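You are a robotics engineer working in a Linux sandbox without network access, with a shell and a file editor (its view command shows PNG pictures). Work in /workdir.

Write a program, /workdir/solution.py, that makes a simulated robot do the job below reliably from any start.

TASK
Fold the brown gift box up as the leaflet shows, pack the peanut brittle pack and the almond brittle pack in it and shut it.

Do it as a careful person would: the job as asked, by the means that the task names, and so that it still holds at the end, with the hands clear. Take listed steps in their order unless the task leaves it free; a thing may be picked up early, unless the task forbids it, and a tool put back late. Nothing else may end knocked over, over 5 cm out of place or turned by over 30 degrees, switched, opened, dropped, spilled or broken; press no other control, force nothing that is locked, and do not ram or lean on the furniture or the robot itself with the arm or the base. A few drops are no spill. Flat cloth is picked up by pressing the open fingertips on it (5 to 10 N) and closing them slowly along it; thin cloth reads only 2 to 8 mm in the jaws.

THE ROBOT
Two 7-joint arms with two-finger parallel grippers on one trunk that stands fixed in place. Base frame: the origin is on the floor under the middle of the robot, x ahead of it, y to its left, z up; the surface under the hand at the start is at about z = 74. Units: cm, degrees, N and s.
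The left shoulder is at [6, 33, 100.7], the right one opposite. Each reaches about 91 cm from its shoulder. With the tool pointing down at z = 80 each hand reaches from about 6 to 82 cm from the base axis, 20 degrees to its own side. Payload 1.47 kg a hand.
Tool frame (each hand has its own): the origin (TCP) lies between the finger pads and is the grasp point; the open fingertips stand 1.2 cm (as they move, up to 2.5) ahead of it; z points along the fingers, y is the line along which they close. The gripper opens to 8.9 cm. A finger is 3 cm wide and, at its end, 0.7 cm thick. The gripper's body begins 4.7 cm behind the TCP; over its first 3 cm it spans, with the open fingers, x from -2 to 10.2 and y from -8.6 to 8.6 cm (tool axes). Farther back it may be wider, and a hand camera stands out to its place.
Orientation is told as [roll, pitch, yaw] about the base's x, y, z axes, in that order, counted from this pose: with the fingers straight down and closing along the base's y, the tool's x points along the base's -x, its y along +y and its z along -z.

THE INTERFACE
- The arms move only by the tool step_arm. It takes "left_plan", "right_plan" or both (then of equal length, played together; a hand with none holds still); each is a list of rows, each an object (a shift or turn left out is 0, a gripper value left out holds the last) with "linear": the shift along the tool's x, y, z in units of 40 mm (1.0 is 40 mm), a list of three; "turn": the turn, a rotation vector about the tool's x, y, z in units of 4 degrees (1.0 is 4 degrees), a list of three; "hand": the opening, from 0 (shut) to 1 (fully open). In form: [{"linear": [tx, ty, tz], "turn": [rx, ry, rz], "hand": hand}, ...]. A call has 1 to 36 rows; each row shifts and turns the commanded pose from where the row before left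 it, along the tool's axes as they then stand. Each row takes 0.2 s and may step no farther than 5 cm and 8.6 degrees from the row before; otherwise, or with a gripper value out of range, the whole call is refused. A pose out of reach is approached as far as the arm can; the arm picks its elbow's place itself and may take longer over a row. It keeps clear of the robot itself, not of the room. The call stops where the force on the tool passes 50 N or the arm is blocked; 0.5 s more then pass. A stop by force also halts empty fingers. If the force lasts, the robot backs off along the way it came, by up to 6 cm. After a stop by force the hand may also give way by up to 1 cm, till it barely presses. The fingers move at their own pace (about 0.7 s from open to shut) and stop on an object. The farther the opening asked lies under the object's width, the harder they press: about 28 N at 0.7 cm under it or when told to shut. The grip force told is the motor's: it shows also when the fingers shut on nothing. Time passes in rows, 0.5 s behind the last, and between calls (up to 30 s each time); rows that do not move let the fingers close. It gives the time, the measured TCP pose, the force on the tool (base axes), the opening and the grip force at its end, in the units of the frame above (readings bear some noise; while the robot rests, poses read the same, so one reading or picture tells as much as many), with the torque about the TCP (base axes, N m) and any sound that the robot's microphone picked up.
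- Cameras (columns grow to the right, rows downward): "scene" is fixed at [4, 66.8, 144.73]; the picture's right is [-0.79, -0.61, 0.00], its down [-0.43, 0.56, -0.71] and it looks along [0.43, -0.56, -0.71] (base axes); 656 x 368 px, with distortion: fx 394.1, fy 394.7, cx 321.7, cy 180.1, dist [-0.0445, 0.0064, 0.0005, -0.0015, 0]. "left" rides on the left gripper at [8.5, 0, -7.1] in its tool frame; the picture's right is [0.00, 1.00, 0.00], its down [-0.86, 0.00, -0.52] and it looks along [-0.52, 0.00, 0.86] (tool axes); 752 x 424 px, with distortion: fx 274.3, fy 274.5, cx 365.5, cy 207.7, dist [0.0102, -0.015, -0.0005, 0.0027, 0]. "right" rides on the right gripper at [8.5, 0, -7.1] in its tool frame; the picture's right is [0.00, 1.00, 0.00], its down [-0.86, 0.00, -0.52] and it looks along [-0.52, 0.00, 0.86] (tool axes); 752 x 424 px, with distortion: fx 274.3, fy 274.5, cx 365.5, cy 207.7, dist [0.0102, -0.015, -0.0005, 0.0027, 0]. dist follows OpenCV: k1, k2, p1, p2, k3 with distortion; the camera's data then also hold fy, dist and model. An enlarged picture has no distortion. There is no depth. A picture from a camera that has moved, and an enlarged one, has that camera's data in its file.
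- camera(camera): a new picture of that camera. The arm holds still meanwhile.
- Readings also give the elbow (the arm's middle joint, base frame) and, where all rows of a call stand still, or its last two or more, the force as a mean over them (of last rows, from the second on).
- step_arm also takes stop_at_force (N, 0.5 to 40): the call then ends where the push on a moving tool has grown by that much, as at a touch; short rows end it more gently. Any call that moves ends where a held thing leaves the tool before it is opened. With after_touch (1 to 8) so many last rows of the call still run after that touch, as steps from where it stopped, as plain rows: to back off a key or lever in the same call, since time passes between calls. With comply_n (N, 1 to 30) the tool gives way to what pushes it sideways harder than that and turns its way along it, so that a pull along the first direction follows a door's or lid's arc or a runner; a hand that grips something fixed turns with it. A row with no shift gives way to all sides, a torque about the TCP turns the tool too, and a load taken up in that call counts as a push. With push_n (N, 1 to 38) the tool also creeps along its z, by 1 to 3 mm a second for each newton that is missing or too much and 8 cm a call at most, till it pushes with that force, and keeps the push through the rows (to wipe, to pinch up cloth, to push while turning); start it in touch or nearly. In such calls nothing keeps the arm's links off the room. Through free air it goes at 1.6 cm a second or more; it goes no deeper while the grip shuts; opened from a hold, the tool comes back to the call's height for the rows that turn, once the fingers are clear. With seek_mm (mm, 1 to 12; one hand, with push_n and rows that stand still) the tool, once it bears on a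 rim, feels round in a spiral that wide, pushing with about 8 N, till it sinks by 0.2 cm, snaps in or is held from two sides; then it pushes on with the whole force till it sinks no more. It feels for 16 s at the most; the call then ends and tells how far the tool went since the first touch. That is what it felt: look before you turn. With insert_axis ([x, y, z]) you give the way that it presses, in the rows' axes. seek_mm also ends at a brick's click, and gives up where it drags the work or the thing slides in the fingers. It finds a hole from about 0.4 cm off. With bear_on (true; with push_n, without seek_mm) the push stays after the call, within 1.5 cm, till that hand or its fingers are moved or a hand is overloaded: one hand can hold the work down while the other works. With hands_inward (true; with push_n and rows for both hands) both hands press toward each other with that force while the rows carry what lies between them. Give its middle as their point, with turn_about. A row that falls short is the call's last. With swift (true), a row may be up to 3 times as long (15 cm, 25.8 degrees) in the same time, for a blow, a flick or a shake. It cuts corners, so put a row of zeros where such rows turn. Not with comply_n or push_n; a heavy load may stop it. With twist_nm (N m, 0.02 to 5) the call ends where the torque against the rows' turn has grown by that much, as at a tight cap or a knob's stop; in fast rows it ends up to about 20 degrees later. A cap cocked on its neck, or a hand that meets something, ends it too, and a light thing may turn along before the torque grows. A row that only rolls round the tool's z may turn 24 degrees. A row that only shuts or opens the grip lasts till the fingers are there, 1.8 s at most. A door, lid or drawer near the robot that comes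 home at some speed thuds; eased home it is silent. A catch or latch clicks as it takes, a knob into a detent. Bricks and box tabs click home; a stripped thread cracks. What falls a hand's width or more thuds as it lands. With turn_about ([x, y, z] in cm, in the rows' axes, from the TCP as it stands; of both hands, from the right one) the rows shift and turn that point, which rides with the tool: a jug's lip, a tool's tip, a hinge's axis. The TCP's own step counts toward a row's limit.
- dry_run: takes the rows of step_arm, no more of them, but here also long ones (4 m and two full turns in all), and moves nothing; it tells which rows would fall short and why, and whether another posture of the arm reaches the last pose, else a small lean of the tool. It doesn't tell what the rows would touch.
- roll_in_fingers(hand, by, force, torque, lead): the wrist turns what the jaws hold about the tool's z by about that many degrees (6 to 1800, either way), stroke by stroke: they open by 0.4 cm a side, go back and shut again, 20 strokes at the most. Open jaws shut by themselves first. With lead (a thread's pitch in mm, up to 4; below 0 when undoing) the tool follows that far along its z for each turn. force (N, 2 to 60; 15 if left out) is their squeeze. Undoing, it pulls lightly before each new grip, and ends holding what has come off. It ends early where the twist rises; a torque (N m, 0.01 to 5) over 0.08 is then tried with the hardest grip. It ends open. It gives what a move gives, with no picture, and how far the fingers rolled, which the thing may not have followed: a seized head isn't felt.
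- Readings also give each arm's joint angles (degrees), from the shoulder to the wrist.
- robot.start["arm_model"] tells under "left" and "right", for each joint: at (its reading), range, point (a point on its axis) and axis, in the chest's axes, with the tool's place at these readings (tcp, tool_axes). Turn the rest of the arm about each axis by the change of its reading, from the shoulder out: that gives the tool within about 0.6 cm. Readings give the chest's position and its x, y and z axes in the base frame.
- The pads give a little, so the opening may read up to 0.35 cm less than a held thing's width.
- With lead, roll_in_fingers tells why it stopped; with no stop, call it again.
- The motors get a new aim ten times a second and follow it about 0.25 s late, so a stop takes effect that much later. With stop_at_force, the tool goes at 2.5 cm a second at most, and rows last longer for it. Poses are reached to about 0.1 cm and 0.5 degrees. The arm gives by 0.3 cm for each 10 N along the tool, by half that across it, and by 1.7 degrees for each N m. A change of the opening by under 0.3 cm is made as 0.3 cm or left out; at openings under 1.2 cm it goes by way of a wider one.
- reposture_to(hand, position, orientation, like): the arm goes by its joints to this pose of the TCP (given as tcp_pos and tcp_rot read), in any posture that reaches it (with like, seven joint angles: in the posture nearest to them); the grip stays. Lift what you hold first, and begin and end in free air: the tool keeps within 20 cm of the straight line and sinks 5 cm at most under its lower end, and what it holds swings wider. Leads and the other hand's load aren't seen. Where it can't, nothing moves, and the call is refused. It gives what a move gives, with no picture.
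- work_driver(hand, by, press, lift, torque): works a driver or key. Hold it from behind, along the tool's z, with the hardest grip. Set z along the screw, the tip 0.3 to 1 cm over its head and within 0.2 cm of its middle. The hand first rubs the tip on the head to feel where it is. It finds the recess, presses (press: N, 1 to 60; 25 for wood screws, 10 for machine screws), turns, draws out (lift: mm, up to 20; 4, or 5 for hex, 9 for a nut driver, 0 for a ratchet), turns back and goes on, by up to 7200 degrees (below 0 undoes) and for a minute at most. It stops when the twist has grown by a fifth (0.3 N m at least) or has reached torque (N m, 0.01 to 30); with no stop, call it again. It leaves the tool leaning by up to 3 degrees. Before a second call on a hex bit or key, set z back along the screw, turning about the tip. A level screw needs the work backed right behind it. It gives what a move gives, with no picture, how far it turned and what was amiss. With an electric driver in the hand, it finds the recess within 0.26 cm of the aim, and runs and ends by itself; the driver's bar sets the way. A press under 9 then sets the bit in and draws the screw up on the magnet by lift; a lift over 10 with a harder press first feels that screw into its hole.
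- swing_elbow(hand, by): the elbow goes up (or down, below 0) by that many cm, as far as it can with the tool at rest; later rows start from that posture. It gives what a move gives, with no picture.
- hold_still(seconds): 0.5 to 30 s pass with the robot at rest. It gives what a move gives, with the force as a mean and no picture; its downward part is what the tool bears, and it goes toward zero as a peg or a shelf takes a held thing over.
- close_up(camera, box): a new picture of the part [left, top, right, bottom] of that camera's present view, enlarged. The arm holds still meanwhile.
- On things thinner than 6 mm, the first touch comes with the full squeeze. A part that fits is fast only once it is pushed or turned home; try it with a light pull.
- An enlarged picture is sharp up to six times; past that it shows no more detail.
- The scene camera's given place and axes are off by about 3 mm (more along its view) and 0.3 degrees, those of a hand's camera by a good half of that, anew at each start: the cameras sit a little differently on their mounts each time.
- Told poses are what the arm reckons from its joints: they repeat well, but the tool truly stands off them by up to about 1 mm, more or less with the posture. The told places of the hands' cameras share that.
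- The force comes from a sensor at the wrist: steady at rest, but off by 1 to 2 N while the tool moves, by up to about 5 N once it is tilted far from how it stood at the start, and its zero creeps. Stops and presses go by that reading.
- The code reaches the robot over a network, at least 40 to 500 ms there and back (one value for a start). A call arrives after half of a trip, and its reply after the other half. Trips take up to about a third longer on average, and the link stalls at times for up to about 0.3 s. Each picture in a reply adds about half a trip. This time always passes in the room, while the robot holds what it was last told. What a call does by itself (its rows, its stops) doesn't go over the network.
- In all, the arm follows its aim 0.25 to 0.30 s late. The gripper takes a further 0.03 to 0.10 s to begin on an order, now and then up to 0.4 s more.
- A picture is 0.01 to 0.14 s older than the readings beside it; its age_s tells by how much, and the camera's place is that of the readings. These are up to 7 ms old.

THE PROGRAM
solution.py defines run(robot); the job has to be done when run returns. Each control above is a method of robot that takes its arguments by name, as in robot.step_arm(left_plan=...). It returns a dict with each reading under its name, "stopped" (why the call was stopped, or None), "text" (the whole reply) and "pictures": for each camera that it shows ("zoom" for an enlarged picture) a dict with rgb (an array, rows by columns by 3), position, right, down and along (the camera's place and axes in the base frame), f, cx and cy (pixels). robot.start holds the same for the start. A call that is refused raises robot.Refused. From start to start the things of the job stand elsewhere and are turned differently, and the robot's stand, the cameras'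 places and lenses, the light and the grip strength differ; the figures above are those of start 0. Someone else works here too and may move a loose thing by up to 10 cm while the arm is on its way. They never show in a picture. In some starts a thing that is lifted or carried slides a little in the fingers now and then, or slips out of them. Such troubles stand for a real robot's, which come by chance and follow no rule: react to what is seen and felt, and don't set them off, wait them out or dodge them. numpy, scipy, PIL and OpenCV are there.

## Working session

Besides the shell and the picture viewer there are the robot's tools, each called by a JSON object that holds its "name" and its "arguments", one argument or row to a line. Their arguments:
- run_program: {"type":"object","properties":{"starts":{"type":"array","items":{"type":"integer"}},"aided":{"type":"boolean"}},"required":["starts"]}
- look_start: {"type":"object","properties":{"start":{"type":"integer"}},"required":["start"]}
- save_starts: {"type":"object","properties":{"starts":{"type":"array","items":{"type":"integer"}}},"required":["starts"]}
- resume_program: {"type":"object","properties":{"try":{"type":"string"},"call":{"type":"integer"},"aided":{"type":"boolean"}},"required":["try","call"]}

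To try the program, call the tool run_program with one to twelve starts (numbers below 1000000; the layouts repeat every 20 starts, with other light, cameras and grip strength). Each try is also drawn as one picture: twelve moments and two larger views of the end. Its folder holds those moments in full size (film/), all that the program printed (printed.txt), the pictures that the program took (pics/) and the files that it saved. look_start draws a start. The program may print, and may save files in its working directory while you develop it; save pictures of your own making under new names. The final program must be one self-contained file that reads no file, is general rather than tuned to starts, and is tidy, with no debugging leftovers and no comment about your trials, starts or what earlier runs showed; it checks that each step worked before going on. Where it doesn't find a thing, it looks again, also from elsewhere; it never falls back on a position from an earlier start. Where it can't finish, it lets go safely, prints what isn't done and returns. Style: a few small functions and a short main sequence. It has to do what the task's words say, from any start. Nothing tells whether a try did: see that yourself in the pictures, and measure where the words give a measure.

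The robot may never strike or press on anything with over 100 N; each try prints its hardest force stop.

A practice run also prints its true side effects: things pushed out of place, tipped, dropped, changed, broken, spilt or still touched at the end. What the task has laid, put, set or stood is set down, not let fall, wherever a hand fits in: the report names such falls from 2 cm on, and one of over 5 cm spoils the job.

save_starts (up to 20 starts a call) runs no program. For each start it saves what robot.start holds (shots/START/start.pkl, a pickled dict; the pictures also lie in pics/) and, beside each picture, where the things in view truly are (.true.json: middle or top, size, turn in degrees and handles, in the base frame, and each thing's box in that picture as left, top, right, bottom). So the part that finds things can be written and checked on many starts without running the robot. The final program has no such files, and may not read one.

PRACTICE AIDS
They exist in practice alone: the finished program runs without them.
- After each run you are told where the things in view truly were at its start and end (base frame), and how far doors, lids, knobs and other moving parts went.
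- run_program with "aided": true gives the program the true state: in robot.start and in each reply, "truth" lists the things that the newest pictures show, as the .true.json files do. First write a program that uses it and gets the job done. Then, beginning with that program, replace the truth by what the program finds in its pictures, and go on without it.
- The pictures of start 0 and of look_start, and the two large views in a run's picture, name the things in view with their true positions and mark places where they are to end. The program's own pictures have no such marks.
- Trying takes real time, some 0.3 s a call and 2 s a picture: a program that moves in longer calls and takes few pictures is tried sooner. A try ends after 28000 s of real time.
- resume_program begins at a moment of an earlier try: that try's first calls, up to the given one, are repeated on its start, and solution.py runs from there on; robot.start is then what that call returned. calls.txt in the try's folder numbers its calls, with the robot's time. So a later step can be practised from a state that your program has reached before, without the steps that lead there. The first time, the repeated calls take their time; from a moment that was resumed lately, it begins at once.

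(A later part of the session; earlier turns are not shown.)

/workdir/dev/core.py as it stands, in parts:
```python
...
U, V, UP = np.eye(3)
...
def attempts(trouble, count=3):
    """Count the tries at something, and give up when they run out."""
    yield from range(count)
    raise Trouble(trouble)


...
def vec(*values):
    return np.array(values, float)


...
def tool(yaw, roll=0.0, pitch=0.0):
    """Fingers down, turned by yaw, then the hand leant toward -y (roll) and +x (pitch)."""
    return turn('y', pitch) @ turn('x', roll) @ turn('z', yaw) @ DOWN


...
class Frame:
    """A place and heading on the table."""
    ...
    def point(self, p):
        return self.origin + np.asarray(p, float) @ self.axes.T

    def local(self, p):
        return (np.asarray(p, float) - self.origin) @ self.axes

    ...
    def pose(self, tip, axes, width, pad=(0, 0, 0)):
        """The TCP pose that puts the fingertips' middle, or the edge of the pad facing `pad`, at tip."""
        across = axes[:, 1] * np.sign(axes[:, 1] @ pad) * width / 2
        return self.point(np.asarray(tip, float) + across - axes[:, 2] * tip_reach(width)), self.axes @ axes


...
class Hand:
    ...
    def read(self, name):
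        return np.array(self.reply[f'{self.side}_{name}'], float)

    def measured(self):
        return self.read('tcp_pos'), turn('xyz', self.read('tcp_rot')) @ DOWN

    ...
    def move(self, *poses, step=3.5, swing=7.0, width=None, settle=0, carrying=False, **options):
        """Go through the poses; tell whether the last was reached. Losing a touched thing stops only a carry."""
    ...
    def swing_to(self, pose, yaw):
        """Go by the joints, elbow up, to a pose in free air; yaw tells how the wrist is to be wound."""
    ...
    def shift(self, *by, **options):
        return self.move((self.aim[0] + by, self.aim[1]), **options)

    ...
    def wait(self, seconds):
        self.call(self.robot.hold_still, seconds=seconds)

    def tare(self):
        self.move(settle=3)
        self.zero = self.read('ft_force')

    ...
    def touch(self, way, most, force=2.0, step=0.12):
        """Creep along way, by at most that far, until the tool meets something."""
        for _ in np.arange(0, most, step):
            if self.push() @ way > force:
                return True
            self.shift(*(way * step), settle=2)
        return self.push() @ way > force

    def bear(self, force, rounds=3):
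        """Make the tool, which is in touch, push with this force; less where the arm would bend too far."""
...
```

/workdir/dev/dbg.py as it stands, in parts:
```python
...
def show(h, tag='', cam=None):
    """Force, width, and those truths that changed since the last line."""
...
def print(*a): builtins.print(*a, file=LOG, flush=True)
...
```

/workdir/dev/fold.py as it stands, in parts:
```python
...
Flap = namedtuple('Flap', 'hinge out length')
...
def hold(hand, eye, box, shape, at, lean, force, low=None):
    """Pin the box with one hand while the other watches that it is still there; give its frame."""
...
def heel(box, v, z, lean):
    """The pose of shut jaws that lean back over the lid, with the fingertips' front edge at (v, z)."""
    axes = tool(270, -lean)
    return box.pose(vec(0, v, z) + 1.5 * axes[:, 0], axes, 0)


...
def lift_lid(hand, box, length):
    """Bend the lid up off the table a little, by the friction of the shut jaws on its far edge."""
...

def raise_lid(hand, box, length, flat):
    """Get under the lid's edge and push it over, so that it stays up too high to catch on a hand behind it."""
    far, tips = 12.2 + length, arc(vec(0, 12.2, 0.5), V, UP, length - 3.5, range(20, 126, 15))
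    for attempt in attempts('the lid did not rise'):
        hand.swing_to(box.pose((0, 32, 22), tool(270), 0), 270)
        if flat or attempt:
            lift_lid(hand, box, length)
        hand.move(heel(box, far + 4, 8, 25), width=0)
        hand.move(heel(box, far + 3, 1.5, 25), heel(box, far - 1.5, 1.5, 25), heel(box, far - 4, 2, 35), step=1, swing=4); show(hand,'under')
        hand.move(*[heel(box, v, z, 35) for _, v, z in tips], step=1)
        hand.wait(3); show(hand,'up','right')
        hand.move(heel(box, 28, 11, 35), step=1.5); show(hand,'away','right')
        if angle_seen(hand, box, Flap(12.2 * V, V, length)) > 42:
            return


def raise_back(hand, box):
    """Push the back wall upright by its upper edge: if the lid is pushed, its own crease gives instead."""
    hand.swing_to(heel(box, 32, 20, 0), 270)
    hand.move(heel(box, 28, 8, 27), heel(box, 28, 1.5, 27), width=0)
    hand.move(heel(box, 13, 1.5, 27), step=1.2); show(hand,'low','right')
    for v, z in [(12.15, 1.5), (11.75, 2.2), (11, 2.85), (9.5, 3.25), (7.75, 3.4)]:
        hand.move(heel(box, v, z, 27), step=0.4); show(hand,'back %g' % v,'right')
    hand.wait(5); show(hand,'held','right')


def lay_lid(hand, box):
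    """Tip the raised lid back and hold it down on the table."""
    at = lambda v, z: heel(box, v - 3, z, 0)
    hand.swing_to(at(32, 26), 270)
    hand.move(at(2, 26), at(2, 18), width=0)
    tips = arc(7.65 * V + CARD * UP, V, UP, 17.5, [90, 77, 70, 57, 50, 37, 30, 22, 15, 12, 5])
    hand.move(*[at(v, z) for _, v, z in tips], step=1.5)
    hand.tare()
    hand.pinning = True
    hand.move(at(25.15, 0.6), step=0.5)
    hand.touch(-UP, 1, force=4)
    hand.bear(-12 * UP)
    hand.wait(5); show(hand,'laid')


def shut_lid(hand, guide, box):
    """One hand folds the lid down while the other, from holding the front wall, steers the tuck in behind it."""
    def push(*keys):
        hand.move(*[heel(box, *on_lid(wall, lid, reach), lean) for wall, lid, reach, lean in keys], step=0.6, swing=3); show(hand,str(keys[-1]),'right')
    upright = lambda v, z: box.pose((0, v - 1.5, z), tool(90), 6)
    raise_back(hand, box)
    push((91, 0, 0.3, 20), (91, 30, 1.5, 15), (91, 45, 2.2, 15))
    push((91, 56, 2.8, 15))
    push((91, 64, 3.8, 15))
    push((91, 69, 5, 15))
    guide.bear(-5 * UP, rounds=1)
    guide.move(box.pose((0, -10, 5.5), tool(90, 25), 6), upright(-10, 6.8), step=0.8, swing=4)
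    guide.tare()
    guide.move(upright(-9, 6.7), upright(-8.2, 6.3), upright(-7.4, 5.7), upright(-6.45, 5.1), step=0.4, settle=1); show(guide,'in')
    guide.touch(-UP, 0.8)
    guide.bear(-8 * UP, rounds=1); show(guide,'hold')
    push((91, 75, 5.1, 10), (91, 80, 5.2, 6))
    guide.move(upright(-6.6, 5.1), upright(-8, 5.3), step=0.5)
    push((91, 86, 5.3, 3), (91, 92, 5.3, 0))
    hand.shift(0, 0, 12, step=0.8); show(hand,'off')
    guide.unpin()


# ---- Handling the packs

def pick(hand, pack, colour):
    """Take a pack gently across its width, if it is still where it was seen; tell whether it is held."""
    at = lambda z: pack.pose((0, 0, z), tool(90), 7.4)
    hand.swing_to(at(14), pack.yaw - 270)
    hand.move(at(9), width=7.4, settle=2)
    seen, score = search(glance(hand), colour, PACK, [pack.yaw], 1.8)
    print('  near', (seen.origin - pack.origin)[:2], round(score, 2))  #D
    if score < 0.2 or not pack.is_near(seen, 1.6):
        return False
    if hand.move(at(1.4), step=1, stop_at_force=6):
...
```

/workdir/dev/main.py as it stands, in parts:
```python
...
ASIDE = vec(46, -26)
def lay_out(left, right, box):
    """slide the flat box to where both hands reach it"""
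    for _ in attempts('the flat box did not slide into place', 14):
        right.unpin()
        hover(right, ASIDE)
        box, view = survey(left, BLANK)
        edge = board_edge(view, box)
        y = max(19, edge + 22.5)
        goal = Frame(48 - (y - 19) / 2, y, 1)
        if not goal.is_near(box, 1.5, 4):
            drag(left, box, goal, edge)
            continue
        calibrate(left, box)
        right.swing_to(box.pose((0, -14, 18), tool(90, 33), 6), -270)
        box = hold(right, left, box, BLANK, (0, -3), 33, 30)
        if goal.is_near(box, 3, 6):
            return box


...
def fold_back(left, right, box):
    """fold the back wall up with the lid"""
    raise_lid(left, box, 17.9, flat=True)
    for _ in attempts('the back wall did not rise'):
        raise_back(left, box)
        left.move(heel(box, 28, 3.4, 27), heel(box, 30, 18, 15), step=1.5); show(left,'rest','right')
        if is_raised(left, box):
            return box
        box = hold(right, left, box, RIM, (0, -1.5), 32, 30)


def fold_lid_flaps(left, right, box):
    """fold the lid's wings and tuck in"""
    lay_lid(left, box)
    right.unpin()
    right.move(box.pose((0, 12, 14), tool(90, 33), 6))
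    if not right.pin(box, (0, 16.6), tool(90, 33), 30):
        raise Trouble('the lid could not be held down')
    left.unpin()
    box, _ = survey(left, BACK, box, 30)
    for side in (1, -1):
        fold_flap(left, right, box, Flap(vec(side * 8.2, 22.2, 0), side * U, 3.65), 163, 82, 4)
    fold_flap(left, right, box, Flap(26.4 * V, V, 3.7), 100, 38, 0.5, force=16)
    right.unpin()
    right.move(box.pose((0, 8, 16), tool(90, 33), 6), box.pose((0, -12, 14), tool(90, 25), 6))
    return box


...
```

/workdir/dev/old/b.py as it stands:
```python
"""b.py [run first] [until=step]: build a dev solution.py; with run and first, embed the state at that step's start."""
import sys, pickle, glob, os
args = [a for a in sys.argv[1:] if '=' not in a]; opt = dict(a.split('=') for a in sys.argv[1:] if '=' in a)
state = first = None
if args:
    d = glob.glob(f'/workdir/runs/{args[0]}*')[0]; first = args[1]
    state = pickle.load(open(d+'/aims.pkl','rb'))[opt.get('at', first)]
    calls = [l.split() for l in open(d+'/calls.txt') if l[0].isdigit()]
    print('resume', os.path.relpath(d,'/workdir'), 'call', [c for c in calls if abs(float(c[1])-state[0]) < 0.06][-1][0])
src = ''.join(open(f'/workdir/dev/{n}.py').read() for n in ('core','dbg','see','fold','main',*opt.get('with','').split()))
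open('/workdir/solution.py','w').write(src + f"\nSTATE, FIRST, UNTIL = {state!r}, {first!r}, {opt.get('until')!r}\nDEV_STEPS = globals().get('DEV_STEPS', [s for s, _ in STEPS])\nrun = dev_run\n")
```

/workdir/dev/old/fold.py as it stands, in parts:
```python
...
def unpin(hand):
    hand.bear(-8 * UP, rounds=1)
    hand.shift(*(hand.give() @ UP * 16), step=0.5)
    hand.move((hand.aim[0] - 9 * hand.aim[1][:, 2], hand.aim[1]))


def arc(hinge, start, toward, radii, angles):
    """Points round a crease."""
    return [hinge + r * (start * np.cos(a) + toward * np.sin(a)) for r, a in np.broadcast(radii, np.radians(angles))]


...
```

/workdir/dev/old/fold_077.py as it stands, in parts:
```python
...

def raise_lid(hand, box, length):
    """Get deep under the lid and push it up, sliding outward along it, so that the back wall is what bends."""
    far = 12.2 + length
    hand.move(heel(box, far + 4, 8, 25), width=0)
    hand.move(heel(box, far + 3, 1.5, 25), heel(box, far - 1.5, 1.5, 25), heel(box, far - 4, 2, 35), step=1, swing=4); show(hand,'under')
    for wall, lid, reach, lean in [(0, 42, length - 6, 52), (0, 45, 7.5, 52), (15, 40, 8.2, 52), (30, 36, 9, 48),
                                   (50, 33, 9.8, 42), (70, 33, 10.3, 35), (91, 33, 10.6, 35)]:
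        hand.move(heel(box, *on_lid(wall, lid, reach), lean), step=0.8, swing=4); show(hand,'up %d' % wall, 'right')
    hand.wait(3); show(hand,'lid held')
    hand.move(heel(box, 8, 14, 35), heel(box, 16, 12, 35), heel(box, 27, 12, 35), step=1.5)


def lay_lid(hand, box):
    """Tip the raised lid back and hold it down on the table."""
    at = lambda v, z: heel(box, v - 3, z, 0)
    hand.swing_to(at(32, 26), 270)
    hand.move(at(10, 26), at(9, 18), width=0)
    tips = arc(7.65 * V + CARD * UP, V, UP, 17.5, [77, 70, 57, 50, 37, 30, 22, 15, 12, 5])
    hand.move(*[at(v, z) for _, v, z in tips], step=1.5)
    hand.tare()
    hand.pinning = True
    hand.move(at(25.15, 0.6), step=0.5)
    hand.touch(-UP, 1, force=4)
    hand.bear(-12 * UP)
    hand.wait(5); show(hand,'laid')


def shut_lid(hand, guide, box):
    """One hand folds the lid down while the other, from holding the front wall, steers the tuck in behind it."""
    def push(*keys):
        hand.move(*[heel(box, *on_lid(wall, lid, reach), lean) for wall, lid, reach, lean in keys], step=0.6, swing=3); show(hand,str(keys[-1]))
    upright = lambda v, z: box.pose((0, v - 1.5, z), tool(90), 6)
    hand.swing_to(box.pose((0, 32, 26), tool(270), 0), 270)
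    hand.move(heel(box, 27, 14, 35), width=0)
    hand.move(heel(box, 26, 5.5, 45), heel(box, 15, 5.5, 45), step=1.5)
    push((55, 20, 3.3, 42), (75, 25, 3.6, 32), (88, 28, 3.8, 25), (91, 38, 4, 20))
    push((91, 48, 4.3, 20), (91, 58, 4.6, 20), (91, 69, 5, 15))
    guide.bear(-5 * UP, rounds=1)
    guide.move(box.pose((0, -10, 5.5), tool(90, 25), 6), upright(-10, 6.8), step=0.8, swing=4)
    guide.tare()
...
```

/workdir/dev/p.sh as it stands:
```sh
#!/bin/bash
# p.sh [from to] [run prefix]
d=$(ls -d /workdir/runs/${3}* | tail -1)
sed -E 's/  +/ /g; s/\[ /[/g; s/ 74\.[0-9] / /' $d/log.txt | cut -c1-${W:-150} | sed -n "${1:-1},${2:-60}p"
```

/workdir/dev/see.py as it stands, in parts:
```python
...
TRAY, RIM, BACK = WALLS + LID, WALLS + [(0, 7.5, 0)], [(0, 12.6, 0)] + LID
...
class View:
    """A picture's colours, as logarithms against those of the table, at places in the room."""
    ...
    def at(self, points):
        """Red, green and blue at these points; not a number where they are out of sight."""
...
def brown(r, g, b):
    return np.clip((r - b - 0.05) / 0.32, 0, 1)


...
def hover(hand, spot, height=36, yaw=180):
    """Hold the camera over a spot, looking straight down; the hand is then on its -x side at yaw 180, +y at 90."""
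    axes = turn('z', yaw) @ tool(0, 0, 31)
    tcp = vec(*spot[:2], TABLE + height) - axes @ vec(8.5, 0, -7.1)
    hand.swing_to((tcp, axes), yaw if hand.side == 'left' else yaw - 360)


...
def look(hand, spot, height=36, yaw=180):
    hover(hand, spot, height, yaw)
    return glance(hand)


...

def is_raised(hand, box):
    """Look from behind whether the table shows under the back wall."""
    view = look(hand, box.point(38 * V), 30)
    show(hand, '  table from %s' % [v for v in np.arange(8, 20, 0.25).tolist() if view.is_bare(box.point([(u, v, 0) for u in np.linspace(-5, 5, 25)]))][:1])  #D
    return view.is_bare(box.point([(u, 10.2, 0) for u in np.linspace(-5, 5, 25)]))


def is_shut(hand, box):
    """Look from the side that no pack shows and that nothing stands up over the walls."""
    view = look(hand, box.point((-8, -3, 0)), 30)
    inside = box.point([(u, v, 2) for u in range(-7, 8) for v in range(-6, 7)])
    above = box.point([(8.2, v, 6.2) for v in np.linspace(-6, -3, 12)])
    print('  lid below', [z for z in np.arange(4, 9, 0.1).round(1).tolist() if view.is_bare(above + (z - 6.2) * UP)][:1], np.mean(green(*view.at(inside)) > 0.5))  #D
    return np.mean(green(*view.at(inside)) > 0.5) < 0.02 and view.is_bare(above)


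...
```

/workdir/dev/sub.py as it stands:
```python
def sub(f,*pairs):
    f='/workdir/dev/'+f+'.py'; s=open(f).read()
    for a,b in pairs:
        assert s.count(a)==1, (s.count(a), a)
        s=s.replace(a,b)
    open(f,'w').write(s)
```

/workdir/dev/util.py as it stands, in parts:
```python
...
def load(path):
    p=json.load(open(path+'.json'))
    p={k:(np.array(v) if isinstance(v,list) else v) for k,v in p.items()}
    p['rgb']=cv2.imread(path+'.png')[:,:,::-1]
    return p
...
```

```bash
cd /workdir; python3 - <<'E'
exec(open('/workdir/dev/sub.py').read())
s=open('/workdir/dev/fold.py').read()
old=s[s.index('def raise_back('):s.index('def lay_lid(')]
new='''def raise_back(hand, box):
    """Lever the back wall upright by its upper edge: where the lid is pushed, the lid's crease gives instead."""
    way = box.axes @ -V
    hand.swing_to(heel(box, 32, 20, 0), 270)
    hand.move(heel(box, 28, 8, 6), heel(box, 28, 0.8, 6), width=0)
    hand.tare()
    hand.touch(-UP, 1.2, force=1.5, step=0.15)
    hand.shift(*(15 * way + 0.12 * UP), step=1.2, settle=2); show(hand,'low','right')
    if hand.touch(way, 1.3, force=5, step=0.15):
        hand.bear(12 * way)
    show(hand,'touch %s' % (box.local(hand.measured()[0]) - box.local(heel(box, 0, 0, 6)[0])),'right')  #D
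    steps = np.diff(arc(0, V, UP, 4.7, range(6, 49, 7)), axis=0)
    for by in steps:
        hand.shift(*(box.axes @ by), step=0.3); show(hand,'arc','right')
    hand.move(heel(box, 7.75, 3.4, 15), step=0.4, swing=2)
    hand.wait(5); show(hand,'held','right')


'''
sub('fold',(old,new),("(91, 0, 0.3, 20)","(91, 0, 0.3, 15)"))
sub('main',("        box = hold(right, left, box, RIM, (0, -1.5), 32, 30)\n",""),("heel(box, 28, 3.4, 27), heel(box, 30, 18, 15)","heel(box, 28, 3.4, 15), heel(box, 30, 18, 15)"))
E
python3 dev/b.py 079_start0 fold_back && python3 dev/smoke.py | tail -3
```

```text
resume runs/079_start0 call 252
smoke: calls 435 time 512.3
```

{"name": "resume_program", "arguments": {
  "try": "runs/079_start0",
  "call": 252,
  "aided": true
}}

```text
start 0: the program ran to its end; ended at 1025 s after 314 calls; force stops 0; side effects: none; picture: runs/084_start0/film.png
truly, at the start (base frame, cm): brown gift box middle [40.0, 13.7, 74.1], turned 7.0 degrees; peanut brittle pack middle [53.2, -29.4, 75.7], turned 146.0 degrees; brown gift box inside top [39.9, 13.8, 74.3], turned 7.0 degrees; almond brittle pack middle [45.4, -24.2, 75.7], turned 146.0 degrees; brown gift box right side middle [50.8, 15.1, 74.1], turned to 0.0 degrees (shut 90.0, open 0.0); brittle board middle [49.3, -26.8, 74.4], turned 146.0 degrees; brown gift box front wall middle [41.2, 3.8, 74.1], turned to -0.0 degrees (shut 90.0, open 0.0); brown gift box right front ear middle [52.1, 5.0, 74.1], turned to -0.0 degrees (shut 90.0, open 0.0); brown gift box wall top middle [41.6, 1.3, 74.1], turned to -0.0 degrees (shut 90.0, open 0.0); brown gift box inner wall middle [41.9, -1.3, 74.1], turned to 0.0 degrees (shut 90.0, open 0.0); brown gift box back wall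 middle [38.7, 23.5, 74.1], turned to -0.0 degrees (shut 90.0, open 0.0); brown gift box right back ear middle [49.5, 24.8, 74.1], turned to 0.0 degrees (shut 90.0, open 0.0); brown gift box left side middle [29.1, 12.3, 74.1], turned to 0.0 degrees (shut 90.0, open 0.0); brown gift box left front ear middle [30.5, 2.2, 74.1], turned to -0.0 degrees (shut 90.0, open 0.0); brown gift box left back ear middle [27.9, 22.1, 74.1], turned to 0.0 degrees (shut 90.0, open 0.0); brown gift box lid middle [37.5, 32.8, 74.1], turned to 0.0 degrees (shut 90.0, open 0.0)
truly, at the end (base frame, cm): brown gift box middle [46.1, 11.8, 74.1], turned 0.0 degrees; brown gift box inside top [46.1, 12.0, 74.3], turned 0.0 degrees; brown gift box lid flap middle [46.1, 35.1, 85.7], turned to 56.7 degrees (shut 90.0, open 0.0); brown gift box wall top middle [46.2, 4.4, 78.7], turned to 88.9 degrees (shut 90.0, open 0.0); brown gift box front wall middle [46.2, 4.1, 76.4], turned to 89.3 degrees (shut 90.0, open 0.0); brown gift box inner wall middle [46.2, 4.8, 76.4], turned to 90.2 degrees (shut 90.0, open 0.0); brown gift box right front ear middle [52.0, 4.5, 76.4], turned to 89.6 degrees (shut 90.0, open 0.0); brown gift box left front ear middle [40.3, 4.5, 76.4], turned to 89.6 degrees (shut 90.0, open 0.0); brown gift box lid middle [46.1, 29.5, 79.6], turned to 22.9 degrees (shut 90.0, open 0.0); brown gift box left lid wing middle [38.1, 28.7, 81.1], turned to 94.6 degrees (shut 90.0, open 0.0); brown gift box right lid wing middle [54.2, 28.7, 81.1], turned to 96.1 degrees (shut 90.0, open 0.0); brown gift box right side middle [54.8, 11.8, 76.4], turned to 89.1 degrees (shut 90.0, open 0.0); brown gift box left side middle [37.5, 11.8, 76.4], turned to 89.1 degrees (shut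 90.0, open 0.0); brown gift box right back ear middle [52.3, 19.1, 76.4], turned to 89.6 degrees (shut 90.0, open 0.0); brown gift box left back ear middle [40.0, 19.1, 76.4], turned to 90.0 degrees (shut 90.0, open 0.0); brown gift box back wall middle [46.1, 21.7, 74.7], turned to 14.2 degrees (shut 90.0, open 0.0)
truly, parts that move: brown gift box right side turns from 90 (shut) to 0 (open) degrees: 0 at the start, 0 to 89.3 on the way, 89.1 at the end; brown gift box front wall turns from 90 (shut) to 0 (open) degrees: -0 at the start, -0 to 90 on the way, 89.3 at the end; brown gift box right front ear turns from 90 (shut) to 0 (open) degrees: -0 at the start, -0 to 90.2 on the way, 89.6 at the end; brown gift box wall top turns from 90 (shut) to 0 (open) degrees: -0 at the start, -0 to 89.5 on the way, 88.9 at the end; brown gift box inner wall turns from 90 (shut) to 0 (open) degrees: 0 at the start, 0 to 90.2 on the way, 90.2 at the end; brown gift box back wall turns from 90 (shut) to 0 (open) degrees: -0 at the start, -0 to 84.6 on the way, 14.2 at the end; brown gift box right back ear turns from 90 (shut) to 0 (open) degrees: 0 at the start, 0 to 138.6 on the way, 89.6 at the end; brown gift box left side turns from 90 (shut) to 0 (open) degrees: 0 at the start, 0 to 89.3 on the way, 89.1 at the end
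FAILED open_lid Trouble('the lid did not rise')
```

```bash
cd /workdir; W=130 dev/p.sh 1 130 | grep -vE "refit|bend|pack|in box|near"
```

```text
== fold_back 476 [46.1 11.6 0.2] T None 
lifted -0.50 l 0 0 0 w0.0 | L=9 LF=1
under l 0 1 0 w0.0 | BW=1 L=18
up l 0 1 0 w0.0 | BW=11 L=114 box=46.1,11.5,0
away l 0 0 0 w0.0 | BW=2 L=60
 angle seen 61 l 0 0 0 w0.0 | 
low l -1 1 1 w0.0 | BW=6 L=95
touch [0.08 12. 0.38] l 0 12 1 w0.0 | BW=8 L=99
arc l 0 12 0 w0.0 | BW=14 L=92
arc l 0 11 0 w0.0 | BW=22 L=84
arc l 1 12 -1 w0.0 | BW=29 L=78 LBE=82 WT=89
arc l 1 9 2 w0.0 | BW=39 L=70 LBE=85 RBE=85
arc l 0 8 3 w0.0 | BW=47 L=68 LBE=86 RBE=86
arc l 0 6 2 w0.0 | BW=57 LBE=87 RBE=87 box=46.1,11.4,0
held l -1 4 1 w0.0 | BW=85 L=53 LBE=89 RBE=89
rest l 0 0 0 w0.0 | BW=46 L=60
 table from [10.25] l 0 0 0 w0.0 | 
== fold_lid_flaps 598 [46.1 11.6 0.2] T 46.1,11.4,0 A=45.4,-24.2,75.7,146 BW=46 FW=89 IW=90 L=60 LBE=89 LS=89 P=53.2,-29.4,75.7,14
laid l 0 -1 13 w0.0 | BW=0 L=0 box=46.1,11.5,0
flick -0.11 l 13 1 3 w8.9 | BW=1 RFE=90 RLW=34 box=46.1,11.5,0,1
off l 0 0 0 w8.9 | RLW=12
under l 8 0 4 w4.6 | RLW=61
held l 0 -2 4 w4.4 | RLW=164
 angle seen 92 l 0 0 0 w4.4 | RLW=96
flick -0.01 l -11 0 2 w8.9 | LLW=31
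off l 0 0 0 w8.9 | LLW=10
under l -15 1 9 w4.8 | LLW=47 box=46.1,11.4,0,1
held l 0 -3 4 w4.5 | LLW=161
 angle seen 98 l 0 0 0 w4.4 | LLW=95
flick -0.19 l 0 15 5 w8.9 | LF=35
off l 0 0 0 w8.9 | LF=13
under l 0 5 3 w4.5 | LF=68
held l 1 2 3 w4.5 | LF=103
 angle seen 47 l 0 -1 0 w4.4 | LF=57
== open_lid 829 [46.2 11.6 0.3] T 46.1,11.4,0,1 A=45.4,-24.2,75.7,146 BW=1 FW=89 IW=90 LBE=89 LS=89 P=53.2,-29.4,75.7,146 RBE=89 R
pinned r 1 1 19 w6.2 | BW=3 L=8 box=46.1,11.6,0
under l -1 -1 0 w0.0 | BW=7 L=14 LF=56
up l 1 2 6 w0.0 | BW=52 L=73 LBE=138 LLW=97 RBE=136 RLW=98
away l 0 0 0 w0.0 | BW=14 L=23 LBE=90 LLW=95 RBE=90 RLW=96
 angle seen 38 l 0 -1 0 w0.0 | LFE=90
lifted -1.70 l 0 0 0 w0.0 | L=23
under l 0 0 0 w0.0 | BW=14
up l 0 3 5 w0.0 | BW=53 L=73 LBE=140 LLW=98 RBE=138 RLW=98
away l 0 0 0 w0.0 | L=23 LBE=90 LLW=95 RBE=90 RLW=96
 angle seen 38 l 0 0 0 w0.0 | BW=14
lifted -1.70 l 0 0 0 w0.0 | L=23
under l 0 0 0 w0.0 | BW=14
up l 0 3 6 w0.0 | BW=53 L=73 LBE=141 LLW=97 RBE=139 RLW=98 box=46.2,11.6,0
away l -1 -1 0 w0.0 | L=23 LBE=90 LLW=95 RBE=90 RLW=96
 angle seen 38 l -1 0 0 w0.0 | BW=14
Traceback (most recent call last):
 File "solution.py", line 312, in dev_run
 mark(L, R, box, step.__name__); box = step(L, R, box)
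 ~~~~^^^^^^^^^^^
 File "solution.py", line 985, in open_lid
 raise_lid(left, box, 14.35, flat=False)
 ~~~~~~~~~^^^^^^^^^^^^^^^^^^^^^^^^^^^^^^
 File "solution.py", line 765, in raise_lid
 for attempt in attempts('the lid did not rise'):
 ~~~~~~~~^^^^^^^^^^^^^^^^^^^^^^^^
 File "solution.py", line 27, in attempts
 raise Trouble(trouble)
<run_path>.Trouble: the lid did not rise
```

```bash
cd /workdir; python3 - <<'E'
import pickle, sys, glob
exec(open('/workdir/dev/core.py').read()); exec(open('/workdir/dev/see.py').read())
np.set_printoptions(precision=2, suppress=True, linewidth=200)
ims=[]
for run,i in (('084',1),('083',1)):
    Vs=pickle.load(open(glob.glob(f'/workdir/runs/{run}*')[0]+'/views.pkl','rb'))
    w=View(Vs[i]['pic'],Vs[i]['err']); box=Frame(46.1,11.6,0.2)
    print(run,Vs[i]['t'],box.local(w.position))
    for v in np.arange(7,14,.5):
        c=w.at(box.point([(u,v,0) for u in np.linspace(-5,5,25)])); print(v,np.nanmean(c,axis=1),np.nanmean(brown(*c)).round(2),np.isnan(c[0]).mean())
    ims.append(cv2.resize(Vs[i]['pic']['rgb'][:,:,::-1],None,fx=1,fy=1))
cv2.imwrite('dev/a.jpg',np.hstack(ims))
E
```

```text
084 598.5 [-0.07 37.99 30.12]
7.0 [-0.77 -0.97 -1.27] 1.0 0.0
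7.5 [-0.9  -1.09 -1.37] 1.0 0.0
8.0 [-1.42 -1.48 -1.55] 0.27 0.64
8.5 [-1.46 -1.47 -1.5 ] 0.02 0.6
9.0 [-1.41 -1.43 -1.45] 0.01 0.6
9.5 [-1.39 -1.4  -1.43] 0.0 0.6
10.0 [-1.39 -1.4  -1.43] 0.02 0.52
10.5 [-1.32 -1.33 -1.37] 0.02 0.0
11.0 [-1.15 -1.16 -1.19] 0.0 0.0
11.5 [-0.41 -0.41 -0.41] 0.0 0.0
12.0 [-0.27 -0.27 -0.27] 0.0 0.0
12.5 [-0.21 -0.21 -0.21] 0.0 0.0
13.0 [-0.18 -0.18 -0.18] 0.0 0.0
13.5 [-0.16 -0.16 -0.16] 0.0 0.0
083 575.1 [-0.16 38.04 30.07]
7.0 [-1.22 -1.42 -1.97] 1.0 0.24
7.5 [-0.98 -1.22 -1.79] 1.0 0.2
8.0 [-0.87 -1.08 -1.61] 1.0 0.0
8.5 [-0.87 -1.07 -1.51] 1.0 0.0
9.0 [-0.87 -1.08 -1.41] 1.0 0.0
9.5 [-0.96 -1.17 -1.5 ] 1.0 0.0
10.0 [-1.12 -1.36 -1.7 ] 1.0 0.0
10.5 [-1.14 -1.36 -1.7 ] 1.0 0.0
11.0 [-1.19 -1.4  -1.73] 1.0 0.0
11.5 [-1.45 -1.68 -2.03] 1.0 0.0
12.0 [-1.43 -1.58 -1.78] 0.92 0.64
12.5 [-1.39 -1.4  -1.43] 0.01 0.6
13.0 [-1.39 -1.41 -1.45] 0.04 0.04
13.5 [-1.25 -1.27 -1.31] 0.05 0.0
```

View /workdir/dev/a.jpg

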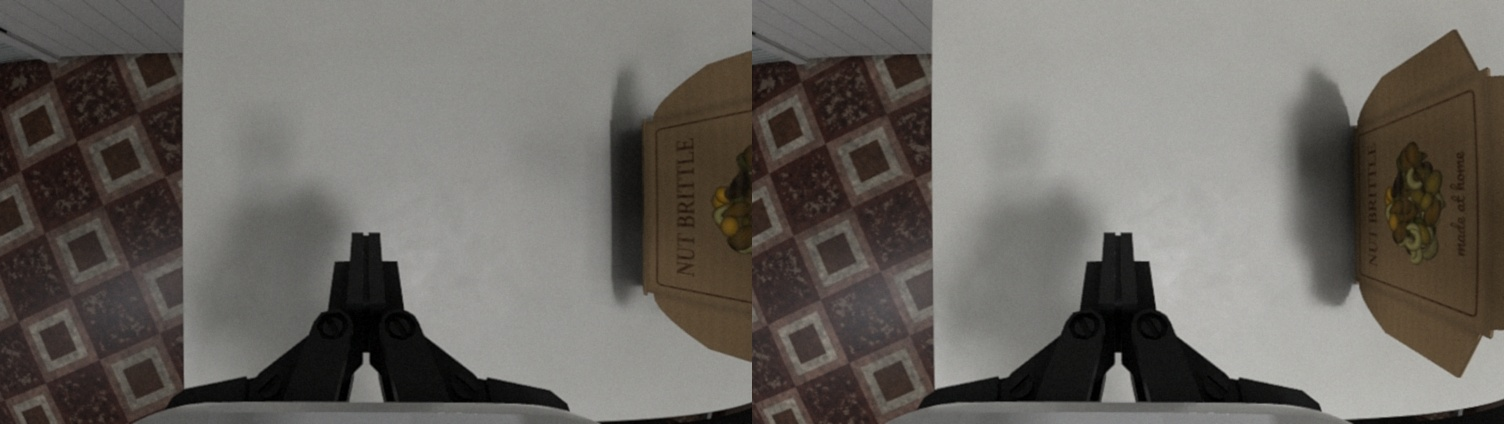

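```bash
cd /workdir; python3 - <<'E'
exec(open('/workdir/dev/sub.py').read())
s=open('/workdir/dev/see.py').read()
sub('see',(s[s.index('def is_raised('):s.index('def is_shut(')],
'''def is_raised(hand, box):
    """Look from behind that no card is left where the back wall lay."""
    view = look(hand, box.point(38 * V), 30)
    show(hand, '  card to %s' % [v for v in np.arange(7, 20, 0.25).tolist() if np.mean(brown(*view.at(box.point([(u, v, 0) for u in np.linspace(-5, 5, 25)]))) > 0.5) > 0.3][-1:])  #D
    return np.mean(brown(*view.at(box.point([(u, 10, 0) for u in np.linspace(-5, 5, 25)]))) > 0.5) < 0.3


'''))
sub('fold',("def raise_lid(hand, box, length, flat):","def raise_lid(hand, box, length, over, flat=False):"),
("range(20, 126, 15))","np.linspace(20, over, 8))"),
("Flap(12.2 * V, V, length)) > 42","Flap(12.2 * V, V, length)) > 32"),
("""    steps = np.diff(arc(0, V, UP, 4.7, range(6, 49, 7)), axis=0)
    for by in steps:
        hand.shift(*(box.axes @ by), step=0.3); show(hand,'arc','right')
    hand.move(heel(box, 7.75, 3.4, 15), step=0.4, swing=2)
""","""    (start, axes), edge = hand.aim, arc(0, V, UP, 4.7, range(6, 49, 7))
    hand.move(*[(start + box.axes @ (p - edge[0]), axes) for p in edge[1:]], step=0.3); show(hand,'arc','right')
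    hand.move(heel(box, 7.65, 3.4, 15), step=0.4, swing=2)
"""))
sub('main',("raise_lid(left, box, 17.9, flat=True)","raise_lid(left, box, 17.9, 110, flat=True)"),("raise_lid(left, box, 14.35, flat=False)","raise_lid(left, box, 14.35, 125)"))
E
python3 dev/b.py 084_start0 open_lid && python3 dev/smoke.py | tail -3
```

```text
resume runs/084_start0 call 457
smoke: calls 178 time 208.0
```

{"name": "resume_program", "arguments": {
  "try": "runs/084_start0",
  "call": 457,
  "aided": true
}}

```text
start 0: the program ran to its end; ended at 1344 s after 335 calls; force stops 1, the hardest at 61 N; side effects: none; picture: runs/085_start0/film.png
truly, at the start (base frame, cm): brown gift box middle [40.0, 13.7, 74.1], turned 7.0 degrees; peanut brittle pack middle [53.2, -29.4, 75.7], turned 146.0 degrees; brown gift box inside top [39.9, 13.8, 74.3], turned 7.0 degrees; almond brittle pack middle [45.4, -24.2, 75.7], turned 146.0 degrees; brown gift box right side middle [50.8, 15.1, 74.1], turned to 0.0 degrees (shut 90.0, open 0.0); brittle board middle [49.3, -26.8, 74.4], turned 146.0 degrees; brown gift box front wall middle [41.2, 3.8, 74.1], turned to -0.0 degrees (shut 90.0, open 0.0); brown gift box right front ear middle [52.1, 5.0, 74.1], turned to -0.0 degrees (shut 90.0, open 0.0); brown gift box wall top middle [41.6, 1.3, 74.1], turned to -0.0 degrees (shut 90.0, open 0.0); brown gift box inner wall middle [41.9, -1.3, 74.1], turned to 0.0 degrees (shut 90.0, open 0.0); brown gift box back wall middle [38.7, 23.5, 74.1], turned to -0.0 degrees (shut 90.0, open 0.0); brown gift box right back ear middle [49.5, 24.8, 74.1], turned to 0.0 degrees (shut 90.0, open 0.0); brown gift box left side middle [29.1, 12.3, 74.1], turned to 0.0 degrees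 (shut 90.0, open 0.0); brown gift box left front ear middle [30.5, 2.2, 74.1], turned to -0.0 degrees (shut 90.0, open 0.0); brown gift box left back ear middle [27.9, 22.1, 74.1], turned to 0.0 degrees (shut 90.0, open 0.0); brown gift box lid middle [37.5, 32.8, 74.1], turned to 0.0 degrees (shut 90.0, open 0.0)
truly, at the end (base frame, cm): brown gift box middle [46.7, 4.5, 74.1], turned 0.0 degrees; brown gift box left lid wing middle [38.6, 4.9, 77.6], turned to 93.7 degrees (shut 90.0, open 0.0); brown gift box left side middle [38.0, 4.6, 76.4], turned to 89.2 degrees (shut 90.0, open 0.0); brown gift box lid middle [46.7, 5.3, 79.2], turned to 88.5 degrees (shut 90.0, open 0.0); brown gift box wall top middle [46.6, -2.8, 78.7], turned to 89.4 degrees (shut 90.0, open 0.0); brown gift box lid flap middle [46.6, -2.0, 78.0], turned to 89.7 degrees (shut 90.0, open 0.0); brown gift box left back ear middle [40.6, 11.9, 76.4], turned to 89.3 degrees (shut 90.0, open 0.0); brown gift box inner wall middle [46.6, -2.5, 76.4], turned to 89.7 degrees (shut 90.0, open 0.0); brown gift box front wall middle [46.6, -3.2, 76.4], turned to 89.3 degrees (shut 90.0, open 0.0); brown gift box back wall middle [46.7, 12.3, 76.4], turned to 86.8 degrees (shut 90.0, open 0.0); brown gift box right lid wing middle [54.7, 4.8, 77.6], turned to 95.3 degrees (shut 90.0, open 0.0); brittle board middle [49.3, -26.8, 74.4], turned 146.0 degrees; brown gift box right side middle [55.3, 4.5, 76.4], turned to 89.2 degrees (shut 90.0, open 0.0)
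truly, parts that move: brown gift box right side turns from 90 (shut) to 0 (open) degrees: 0 at the start, 0 to 89.3 on the way, 89.2 at the end; brown gift box front wall turns from 90 (shut) to 0 (open) degrees: -0 at the start, -0 to 90.7 on the way, 89.3 at the end; brown gift box right front ear turns from 90 (shut) to 0 (open) degrees: -0 at the start, -0 to 89.9 on the way, 89.6 at the end; brown gift box wall top turns from 90 (shut) to 0 (open) degrees: -0 at the start, -0 to 89.5 on the way, 89.4 at the end; brown gift box inner wall turns from 90 (shut) to 0 (open) degrees: 0 at the start, 0 to 90.2 on the way, 89.7 at the end; brown gift box back wall turns from 90 (shut) to 0 (open) degrees: -0 at the start, -0 to 91.8 on the way, 86.8 at the end; brown gift box right back ear turns from 90 (shut) to 0 (open) degrees: 0 at the start, 0 to 133.5 on the way, 89.3 at the end; brown gift box left side turns from 90 (shut) to 0 (open) degrees: 0 at the start, 0 to 89.3 on the way, 89.2 at the end
```

```bash
cd /workdir; W=150 dev/p.sh 1 130 | grep -vE "refit|bend|pack|in box|near"
```

```text
== open_lid 829 [46.2 11.6 0.3] T None 
pinned r 0 0 20 w6.2 | A=45.4,-24.2,75.7,146 BW=3 FW=89 IW=90 L=8 LBE=89 LLW=95 LS=89 P=53.2,-29.4,75.7,146 RBE=89 RLW=96 RS=89 WT=89 box=46.1,11.6,0
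under l 0 -1 0 w0.0 | BW=7 L=14 LF=56
up l 1 3 7 w0.0 | BW=52 L=73 LBE=136 LLW=97 RBE=134 RLW=98 box=46.2,11.6,0
away l 0 0 0 w0.0 | BW=14 L=23 LBE=90 LLW=95 RBE=90 RLW=96
 angle seen 38 l 0 0 0 w0.0 | LFE=90 RFE=90
grasp 4.96 7.8 r 0 0 0 w5.0 | P=53.2,-29.4,75.7,147 box=46.1,11.8,0
carried 7.1 r 0 0 -1 w5.0 | P=49.6,-2.6,78.8,0
down r -1 -1 4 w5.0 | P=49.5,12.5,75.2,0 box=46.2,11.8,0
grasp 4.96 7.0 r 0 0 1 w5.0 | A=45.5,-24.3,75.7,146
carried 6.7 r 0 0 -1 w5.0 | A=42.7,-2.7,78.3,0
down r -2 -1 5 w5.0 | A=42.6,12.3,75.2,0
== shut 1012 [46.2 12.2 -0. ] T 46.2,11.8,0 A=42.6,12.3,75.2,0 BW=14 FW=89 IW=90 L=23 LBE=90 LLW=95 LS=89 P=49.5,12.5,75.2,0 RBE=90 RLW=96 RS=89 WT=89
pinned r 0 0 18 w6.2 | A=42.7,12.3,75.2,0 P=49.7,12.5,75.2,0
 !! 1047.3 left stopped in row 13 (left hand): the force on the tool passed its limit []
low l -4 1 8 w0.0 | A=42.8,12.1,75.2,0 BW=0 FW=91 L=77 LF=95 P=49.9,12.2,75.2,0 box=46.3,11.5,0
touch [0.98 14.35 3.32] l -4 2 12 w0.0 | L=82 LF=92
arc l 0 0 0 w0.0 | BW=22 L=66 LF=67
held l 0 33 26 w0.0 | A=43.1,11,75.2,-1 BW=20 L=91 LBE=106 LF=61 LLW=97 P=50.2,11,75.2,-1 RBE=104 RLW=98 box=46.6,10.6,-1
(91, 45, 2.2, 15) l 4 7 4 w0.0 | A=42.7,9.5,75.2,4 BW=63 L=75 LBE=126 LLW=127 P=50.4,9.3,75.2,-6 RBE=126 RLW=127
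(91, 56, 2.8, 15) l 3 7 6 w0.0 | BW=71 L=74 LBE=127 LLW=136 RLW=136
(91, 64, 3.8, 15) l 2 7 5 w0.0 | BW=82 L=71 LLW=149 RBE=127 RLW=149
(91, 69, 5, 15) l -1 11 7 w0.0 | A=42.8,9.5,75.2,3 BW=92 L=62 LBE=126 LF=67 LLW=150 P=50.4,9.3,75.2,-5 RBE=126 RLW=150
in r 1 -3 0 w6.1 | A=42.7,9,75.2,2 BW=84 FW=89 L=66 LBE=90 LF=119 LLW=95 P=50.4,8.9,75.2,-5 RBE=90 RLW=96 box=46.5,10.1,-1
hold r -1 0 7 w6.1 | A=42.7,9.1,75.2,3 BW=83 L=68 LBE=89 LLW=94 RBE=89 box=46.6,10.2,-1
(91, 80, 5.2, 6) l -8 10 21 w0.0 | A=42.8,9,75.2,3 BW=85 L=67 LF=122 box=46.6,10.1,-1
(91, 92, 5.3, 0) l -3 4 13 w0.0 | A=42.9,8.9,75.2,3 BW=87 L=87 LF=96 P=50.5,8.9,75.2,-4 RLW=95 box=46.7,10.1,0
off l 0 0 0 w0.0 | A=42.9,9.4,75.2,4 BW=86 L=86 LF=91 P=50.5,9.4,75.2,-4 box=46.7,10.6,0
rest l 0 0 0 w0.0 | P=50.5,9.4,75.2,-3
 lid below [6.8] 0.0
pinned r -1 1 20 w6.2 | L=85
low l -1 2 4 w0.0 | 
touch [0.04 11.79 0.31] l -1 3 6 w0.0 | 
arc l 0 0 0 w0.0 | 
held l 0 2 0 w0.0 | 
(91, 45, 2.2, 15) l -3 14 3 w0.0 | A=42.9,9.1,76,4,7 BW=91 FW=91 L=50 LBE=96 LF=71 P=50.6,9.1,76,-4,7 RBE=96 box=46.7,10.4,0,7
(91, 56, 2.8, 15) l -1 22 6 w0.0 | A=43,9,76.1,3,8 BW=92 LBE=114 P=50.7,8.9,76.1,-4,8 RBE=114 box=46.8,10.3,-1,8
(91, 64, 3.8, 15) l 0 31 8 w0.0 | A=43.2,8.6,76.2,3,9 LBE=125 P=50.8,8.4,76.2,-5,9 RBE=125 box=47,9.8,-1,9
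(91, 69, 5, 15) l 2 40 12 w0.0 | A=43.4,8.1,76.3,1,10 P=51,7.7,76.3,-6,10 box=47.2,9.3,-2,10
in r 0 -6 8 w5.9 | A=43,4.1,75.2,4 BW=56 FW=89 L=65 LBE=90 LF=91 P=50.5,4.2,75.2,-3 RBE=90 WT=90 box=46.7,5.4,0
hold r -2 -4 9 w5.9 | BW=57 LBE=92 RBE=92 box=46.7,5.3,0
(91, 80, 5.2, 6) l -5 14 17 w0.0 | A=43,4,75.2,4 LBE=94 P=50.6,4,75.2,-3 RBE=94 box=46.8,5.2,0
(91, 92, 5.3, 0) l -4 13 26 w0.0 | A=42.8,3.5,75.2,2 BW=58 LBE=100 LF=88 P=50.4,3.3,75.2,-5 RBE=100 box=46.6,4.6,-2
off l 0 0 0 w0.0 | A=42.8,3.1,75.2,3 BW=56 L=66 LBE=97 LF=89 P=50.4,3.1,75.2,-4 RBE=97 box=46.6,4.3,0
rest l 0 -1 0 w0.0 | BW=53 L=45 LBE=90 LF=71 RBE=90
 lid below [5.2] 0.09230769230769231
 search [48.59 -25.65] -33.6 0.61 0.18
 search [46.63 4.5 ] -0.3 0.53 0.86
pinned r 0 1 20 w6.1 | BW=51 L=44
low l 0 0 0 w0.0 | 
touch [0. 11.66 0.29] l 0 2 2 w0.0 | BW=56 L=45
arc l 0 0 0 w0.0 | BW=58 L=47
held l -1 2 0 w0.0 | BW=89 L=44
(91, 45, 2.2, 15) l 0 1 0 w0.0 | BW=86 FW=90 L=55
(91, 56, 2.8, 15) l -1 1 0 w0.0 | BW=89 L=59
(91, 64, 3.8, 15) l -1 1 1 w0.0 | BW=90 L=63
(91, 69, 5, 15) l -1 2 2 w0.0 | L=69
in r 0 -1 0 w5.9 | A=42.9,3.3,75.2,3 BW=85 FW=89 L=76 LBE=89 LF=98 P=50.4,3.2,75.2,-4 RBE=89 WT=89 box=46.6,4.5,0
hold r 0 -1 8 w6.0 | A=42.9,3.4,75.2,3 LF=97 P=50.4,3.3,75.2,-4
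(91, 80, 5.2, 6) l -1 3 3 w0.0 | BW=87 L=83 LF=98
(91, 92, 5.3, 0) l -4 2 12 w0.0 | A=42.9,3.3,75.2,3 BW=90 L=86 LBE=90 LF=93 P=50.5,3.3,75.2,-4 RBE=90 box=46.7,4.5,0
off l 0 0 -1 w0.0 | BW=87 L=88 LBE=89 LF=90 RBE=89
rest l 0 0 0 w0.0 | 
 lid below [5.8] 0.0
== end 1344 [46.6 4.5 -0.2] T 46.7,4.5,0 A=42.9,3.3,75.2,3 BW=87 FW=89 IW=90 L=88 LBE=89 LLW=94 LS=89 P=50.5,3.3,75.2,-4 RBE=89 RLW=95 RS=89 WT=89 LF=
```

```bash
cd /workdir; python3 - <<'E'
exec(open('/workdir/dev/sub.py').read())
s=open('/workdir/dev/fold.py').read()
old=s[s.index('def raise_lid('):s.index('def lay_lid(')]
new='''def raise_lid(hand, box, length):
    """Get under the lid's edge, push it up, and slide down behind it while it is too steep to catch on the hand."""
    far, tips = 12.2 + length, arc(vec(0, 12.2, 0.5), V, UP, length - 3.5, range(20, 99, 13))
    hand.move(heel(box, far + 4, 8, 25), width=0)
    hand.move(heel(box, far + 3, 1.5, 25), heel(box, far - 1.5, 1.5, 25), heel(box, far - 4, 2, 35), step=1, swing=4); show(hand,'under')
    hand.move(*[heel(box, v, z, 35) for _, v, z in tips], step=1); show(hand,'up','right')
    hand.move(heel(box, 10.3, 5.3, 40), step=0.7, swing=3); show(hand,'down','right')
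    hand.move(heel(box, 13, 2.6, 30), heel(box, 13.2, 0.8, 6), step=0.7, swing=3); show(hand,'low','right')


def raise_back(hand, box):
    """Lever the back wall upright by its upper edge: where the lid is pushed, the lid's crease gives instead."""
    way = box.axes @ -V
    hand.tare()
    hand.touch(-UP, 1.2, force=2, step=0.15)
    hand.shift(*(0.2 * way + 0.15 * UP), settle=2)
    if hand.touch(way, 1.3, force=5, step=0.15):
        hand.bear(12 * way)
    show(hand,'touch %s' % (box.local(hand.measured()[0]) - box.local(heel(box, 0, 0, 6)[0])),'right')  #D
    (start, axes), edge = hand.aim, arc(0, V, UP, 4.7, range(6, 49, 7))
    hand.move(*[(start + box.axes @ (p - edge[0]), axes) for p in edge[1:]], step=0.3); show(hand,'arc','right')
    hand.move(heel(box, 7.65, 3.4, 15), step=0.4, swing=2)
    hand.wait(5); show(hand,'held','right')


def stand_lid(hand, box, length, flat=False):
    """Fold the back wall up with the lid, and look that it stays up."""
    for attempt in attempts('the back wall did not rise'):
        hand.swing_to(box.pose((0, 32, 22), tool(270), 0), 270)
        if flat or attempt:
            lift_lid(hand, box, length)
        raise_lid(hand, box, length)
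        raise_back(hand, box)
        hand.move(heel(box, 28, 3.4, 15), heel(box, 30, 18, 15), step=1.5); show(hand,'rest','right')
        if is_raised(hand, box):
            return


'''
sub('fold',(old,new),
("""    raise_back(hand, box)
    push((91, 0, 0.3, 15), (91, 30, 1.5, 15), (91, 45, 2.2, 15))
""","""    hand.swing_to(heel(box, 32, 20, 0), 270)
    hand.move(heel(box, 28, 6, 6), heel(box, 28, 0.8, 6), width=0)
    hand.move(heel(box, 13.2, 0.8, 6), step=1.2); show(hand,'low','right')
    raise_back(hand, box)
    hand.move(heel(box, 8.2, 3.4, 15), heel(box, 8.2, 6.4, 15), step=0.6); show(hand,'over','right')
    push((91, 45, 2.4, 15))
"""),
("""    guide.unpin()

""","""    guide.unpin()


def press_lid(hand, box):
    \"\"\"Press the lid home near its front edge, and give the creases time to set.\"\"\"
    hand.swing_to(box.pose((0, -2, 20), tool(270), 6), 270)
    hand.move(box.pose((0, -4, 8), tool(270), 6), width=6)
    hand.tare()
    hand.move(box.pose((0, -4, 5.4), tool(270), 6), step=0.3, stop_at_force=10)
    hand.touch(-UP, 1, force=8, step=0.2)
    hand.wait(10); show(hand,'pressed')
    hand.shift(0, 0, 12, step=0.8); show(hand,'off')

"""))
s=open('/workdir/dev/main.py').read()
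sub('main',(s[s.index("    raise_lid(left, box, 17.9"):s.index("def fold_lid_flaps")],
"""    stand_lid(left, box, 17.9, flat=True)
    return box


"""),("raise_lid(left, box, 14.35, 125)","stand_lid(left, box, 14.35)"),
("""        hover(right, ASIDE)
        left.wait(5)""","""        hover(right, ASIDE)
        press_lid(left, box)
        left.wait(5)"""))
E
python3 dev/b.py 084_start0 open_lid && python3 dev/smoke.py | tail -3
```

```text
resume runs/084_start0 call 457
   !! 252.8 right None ['heard: click, click']
   !! 254.7 right None ['heard: click, click']
```

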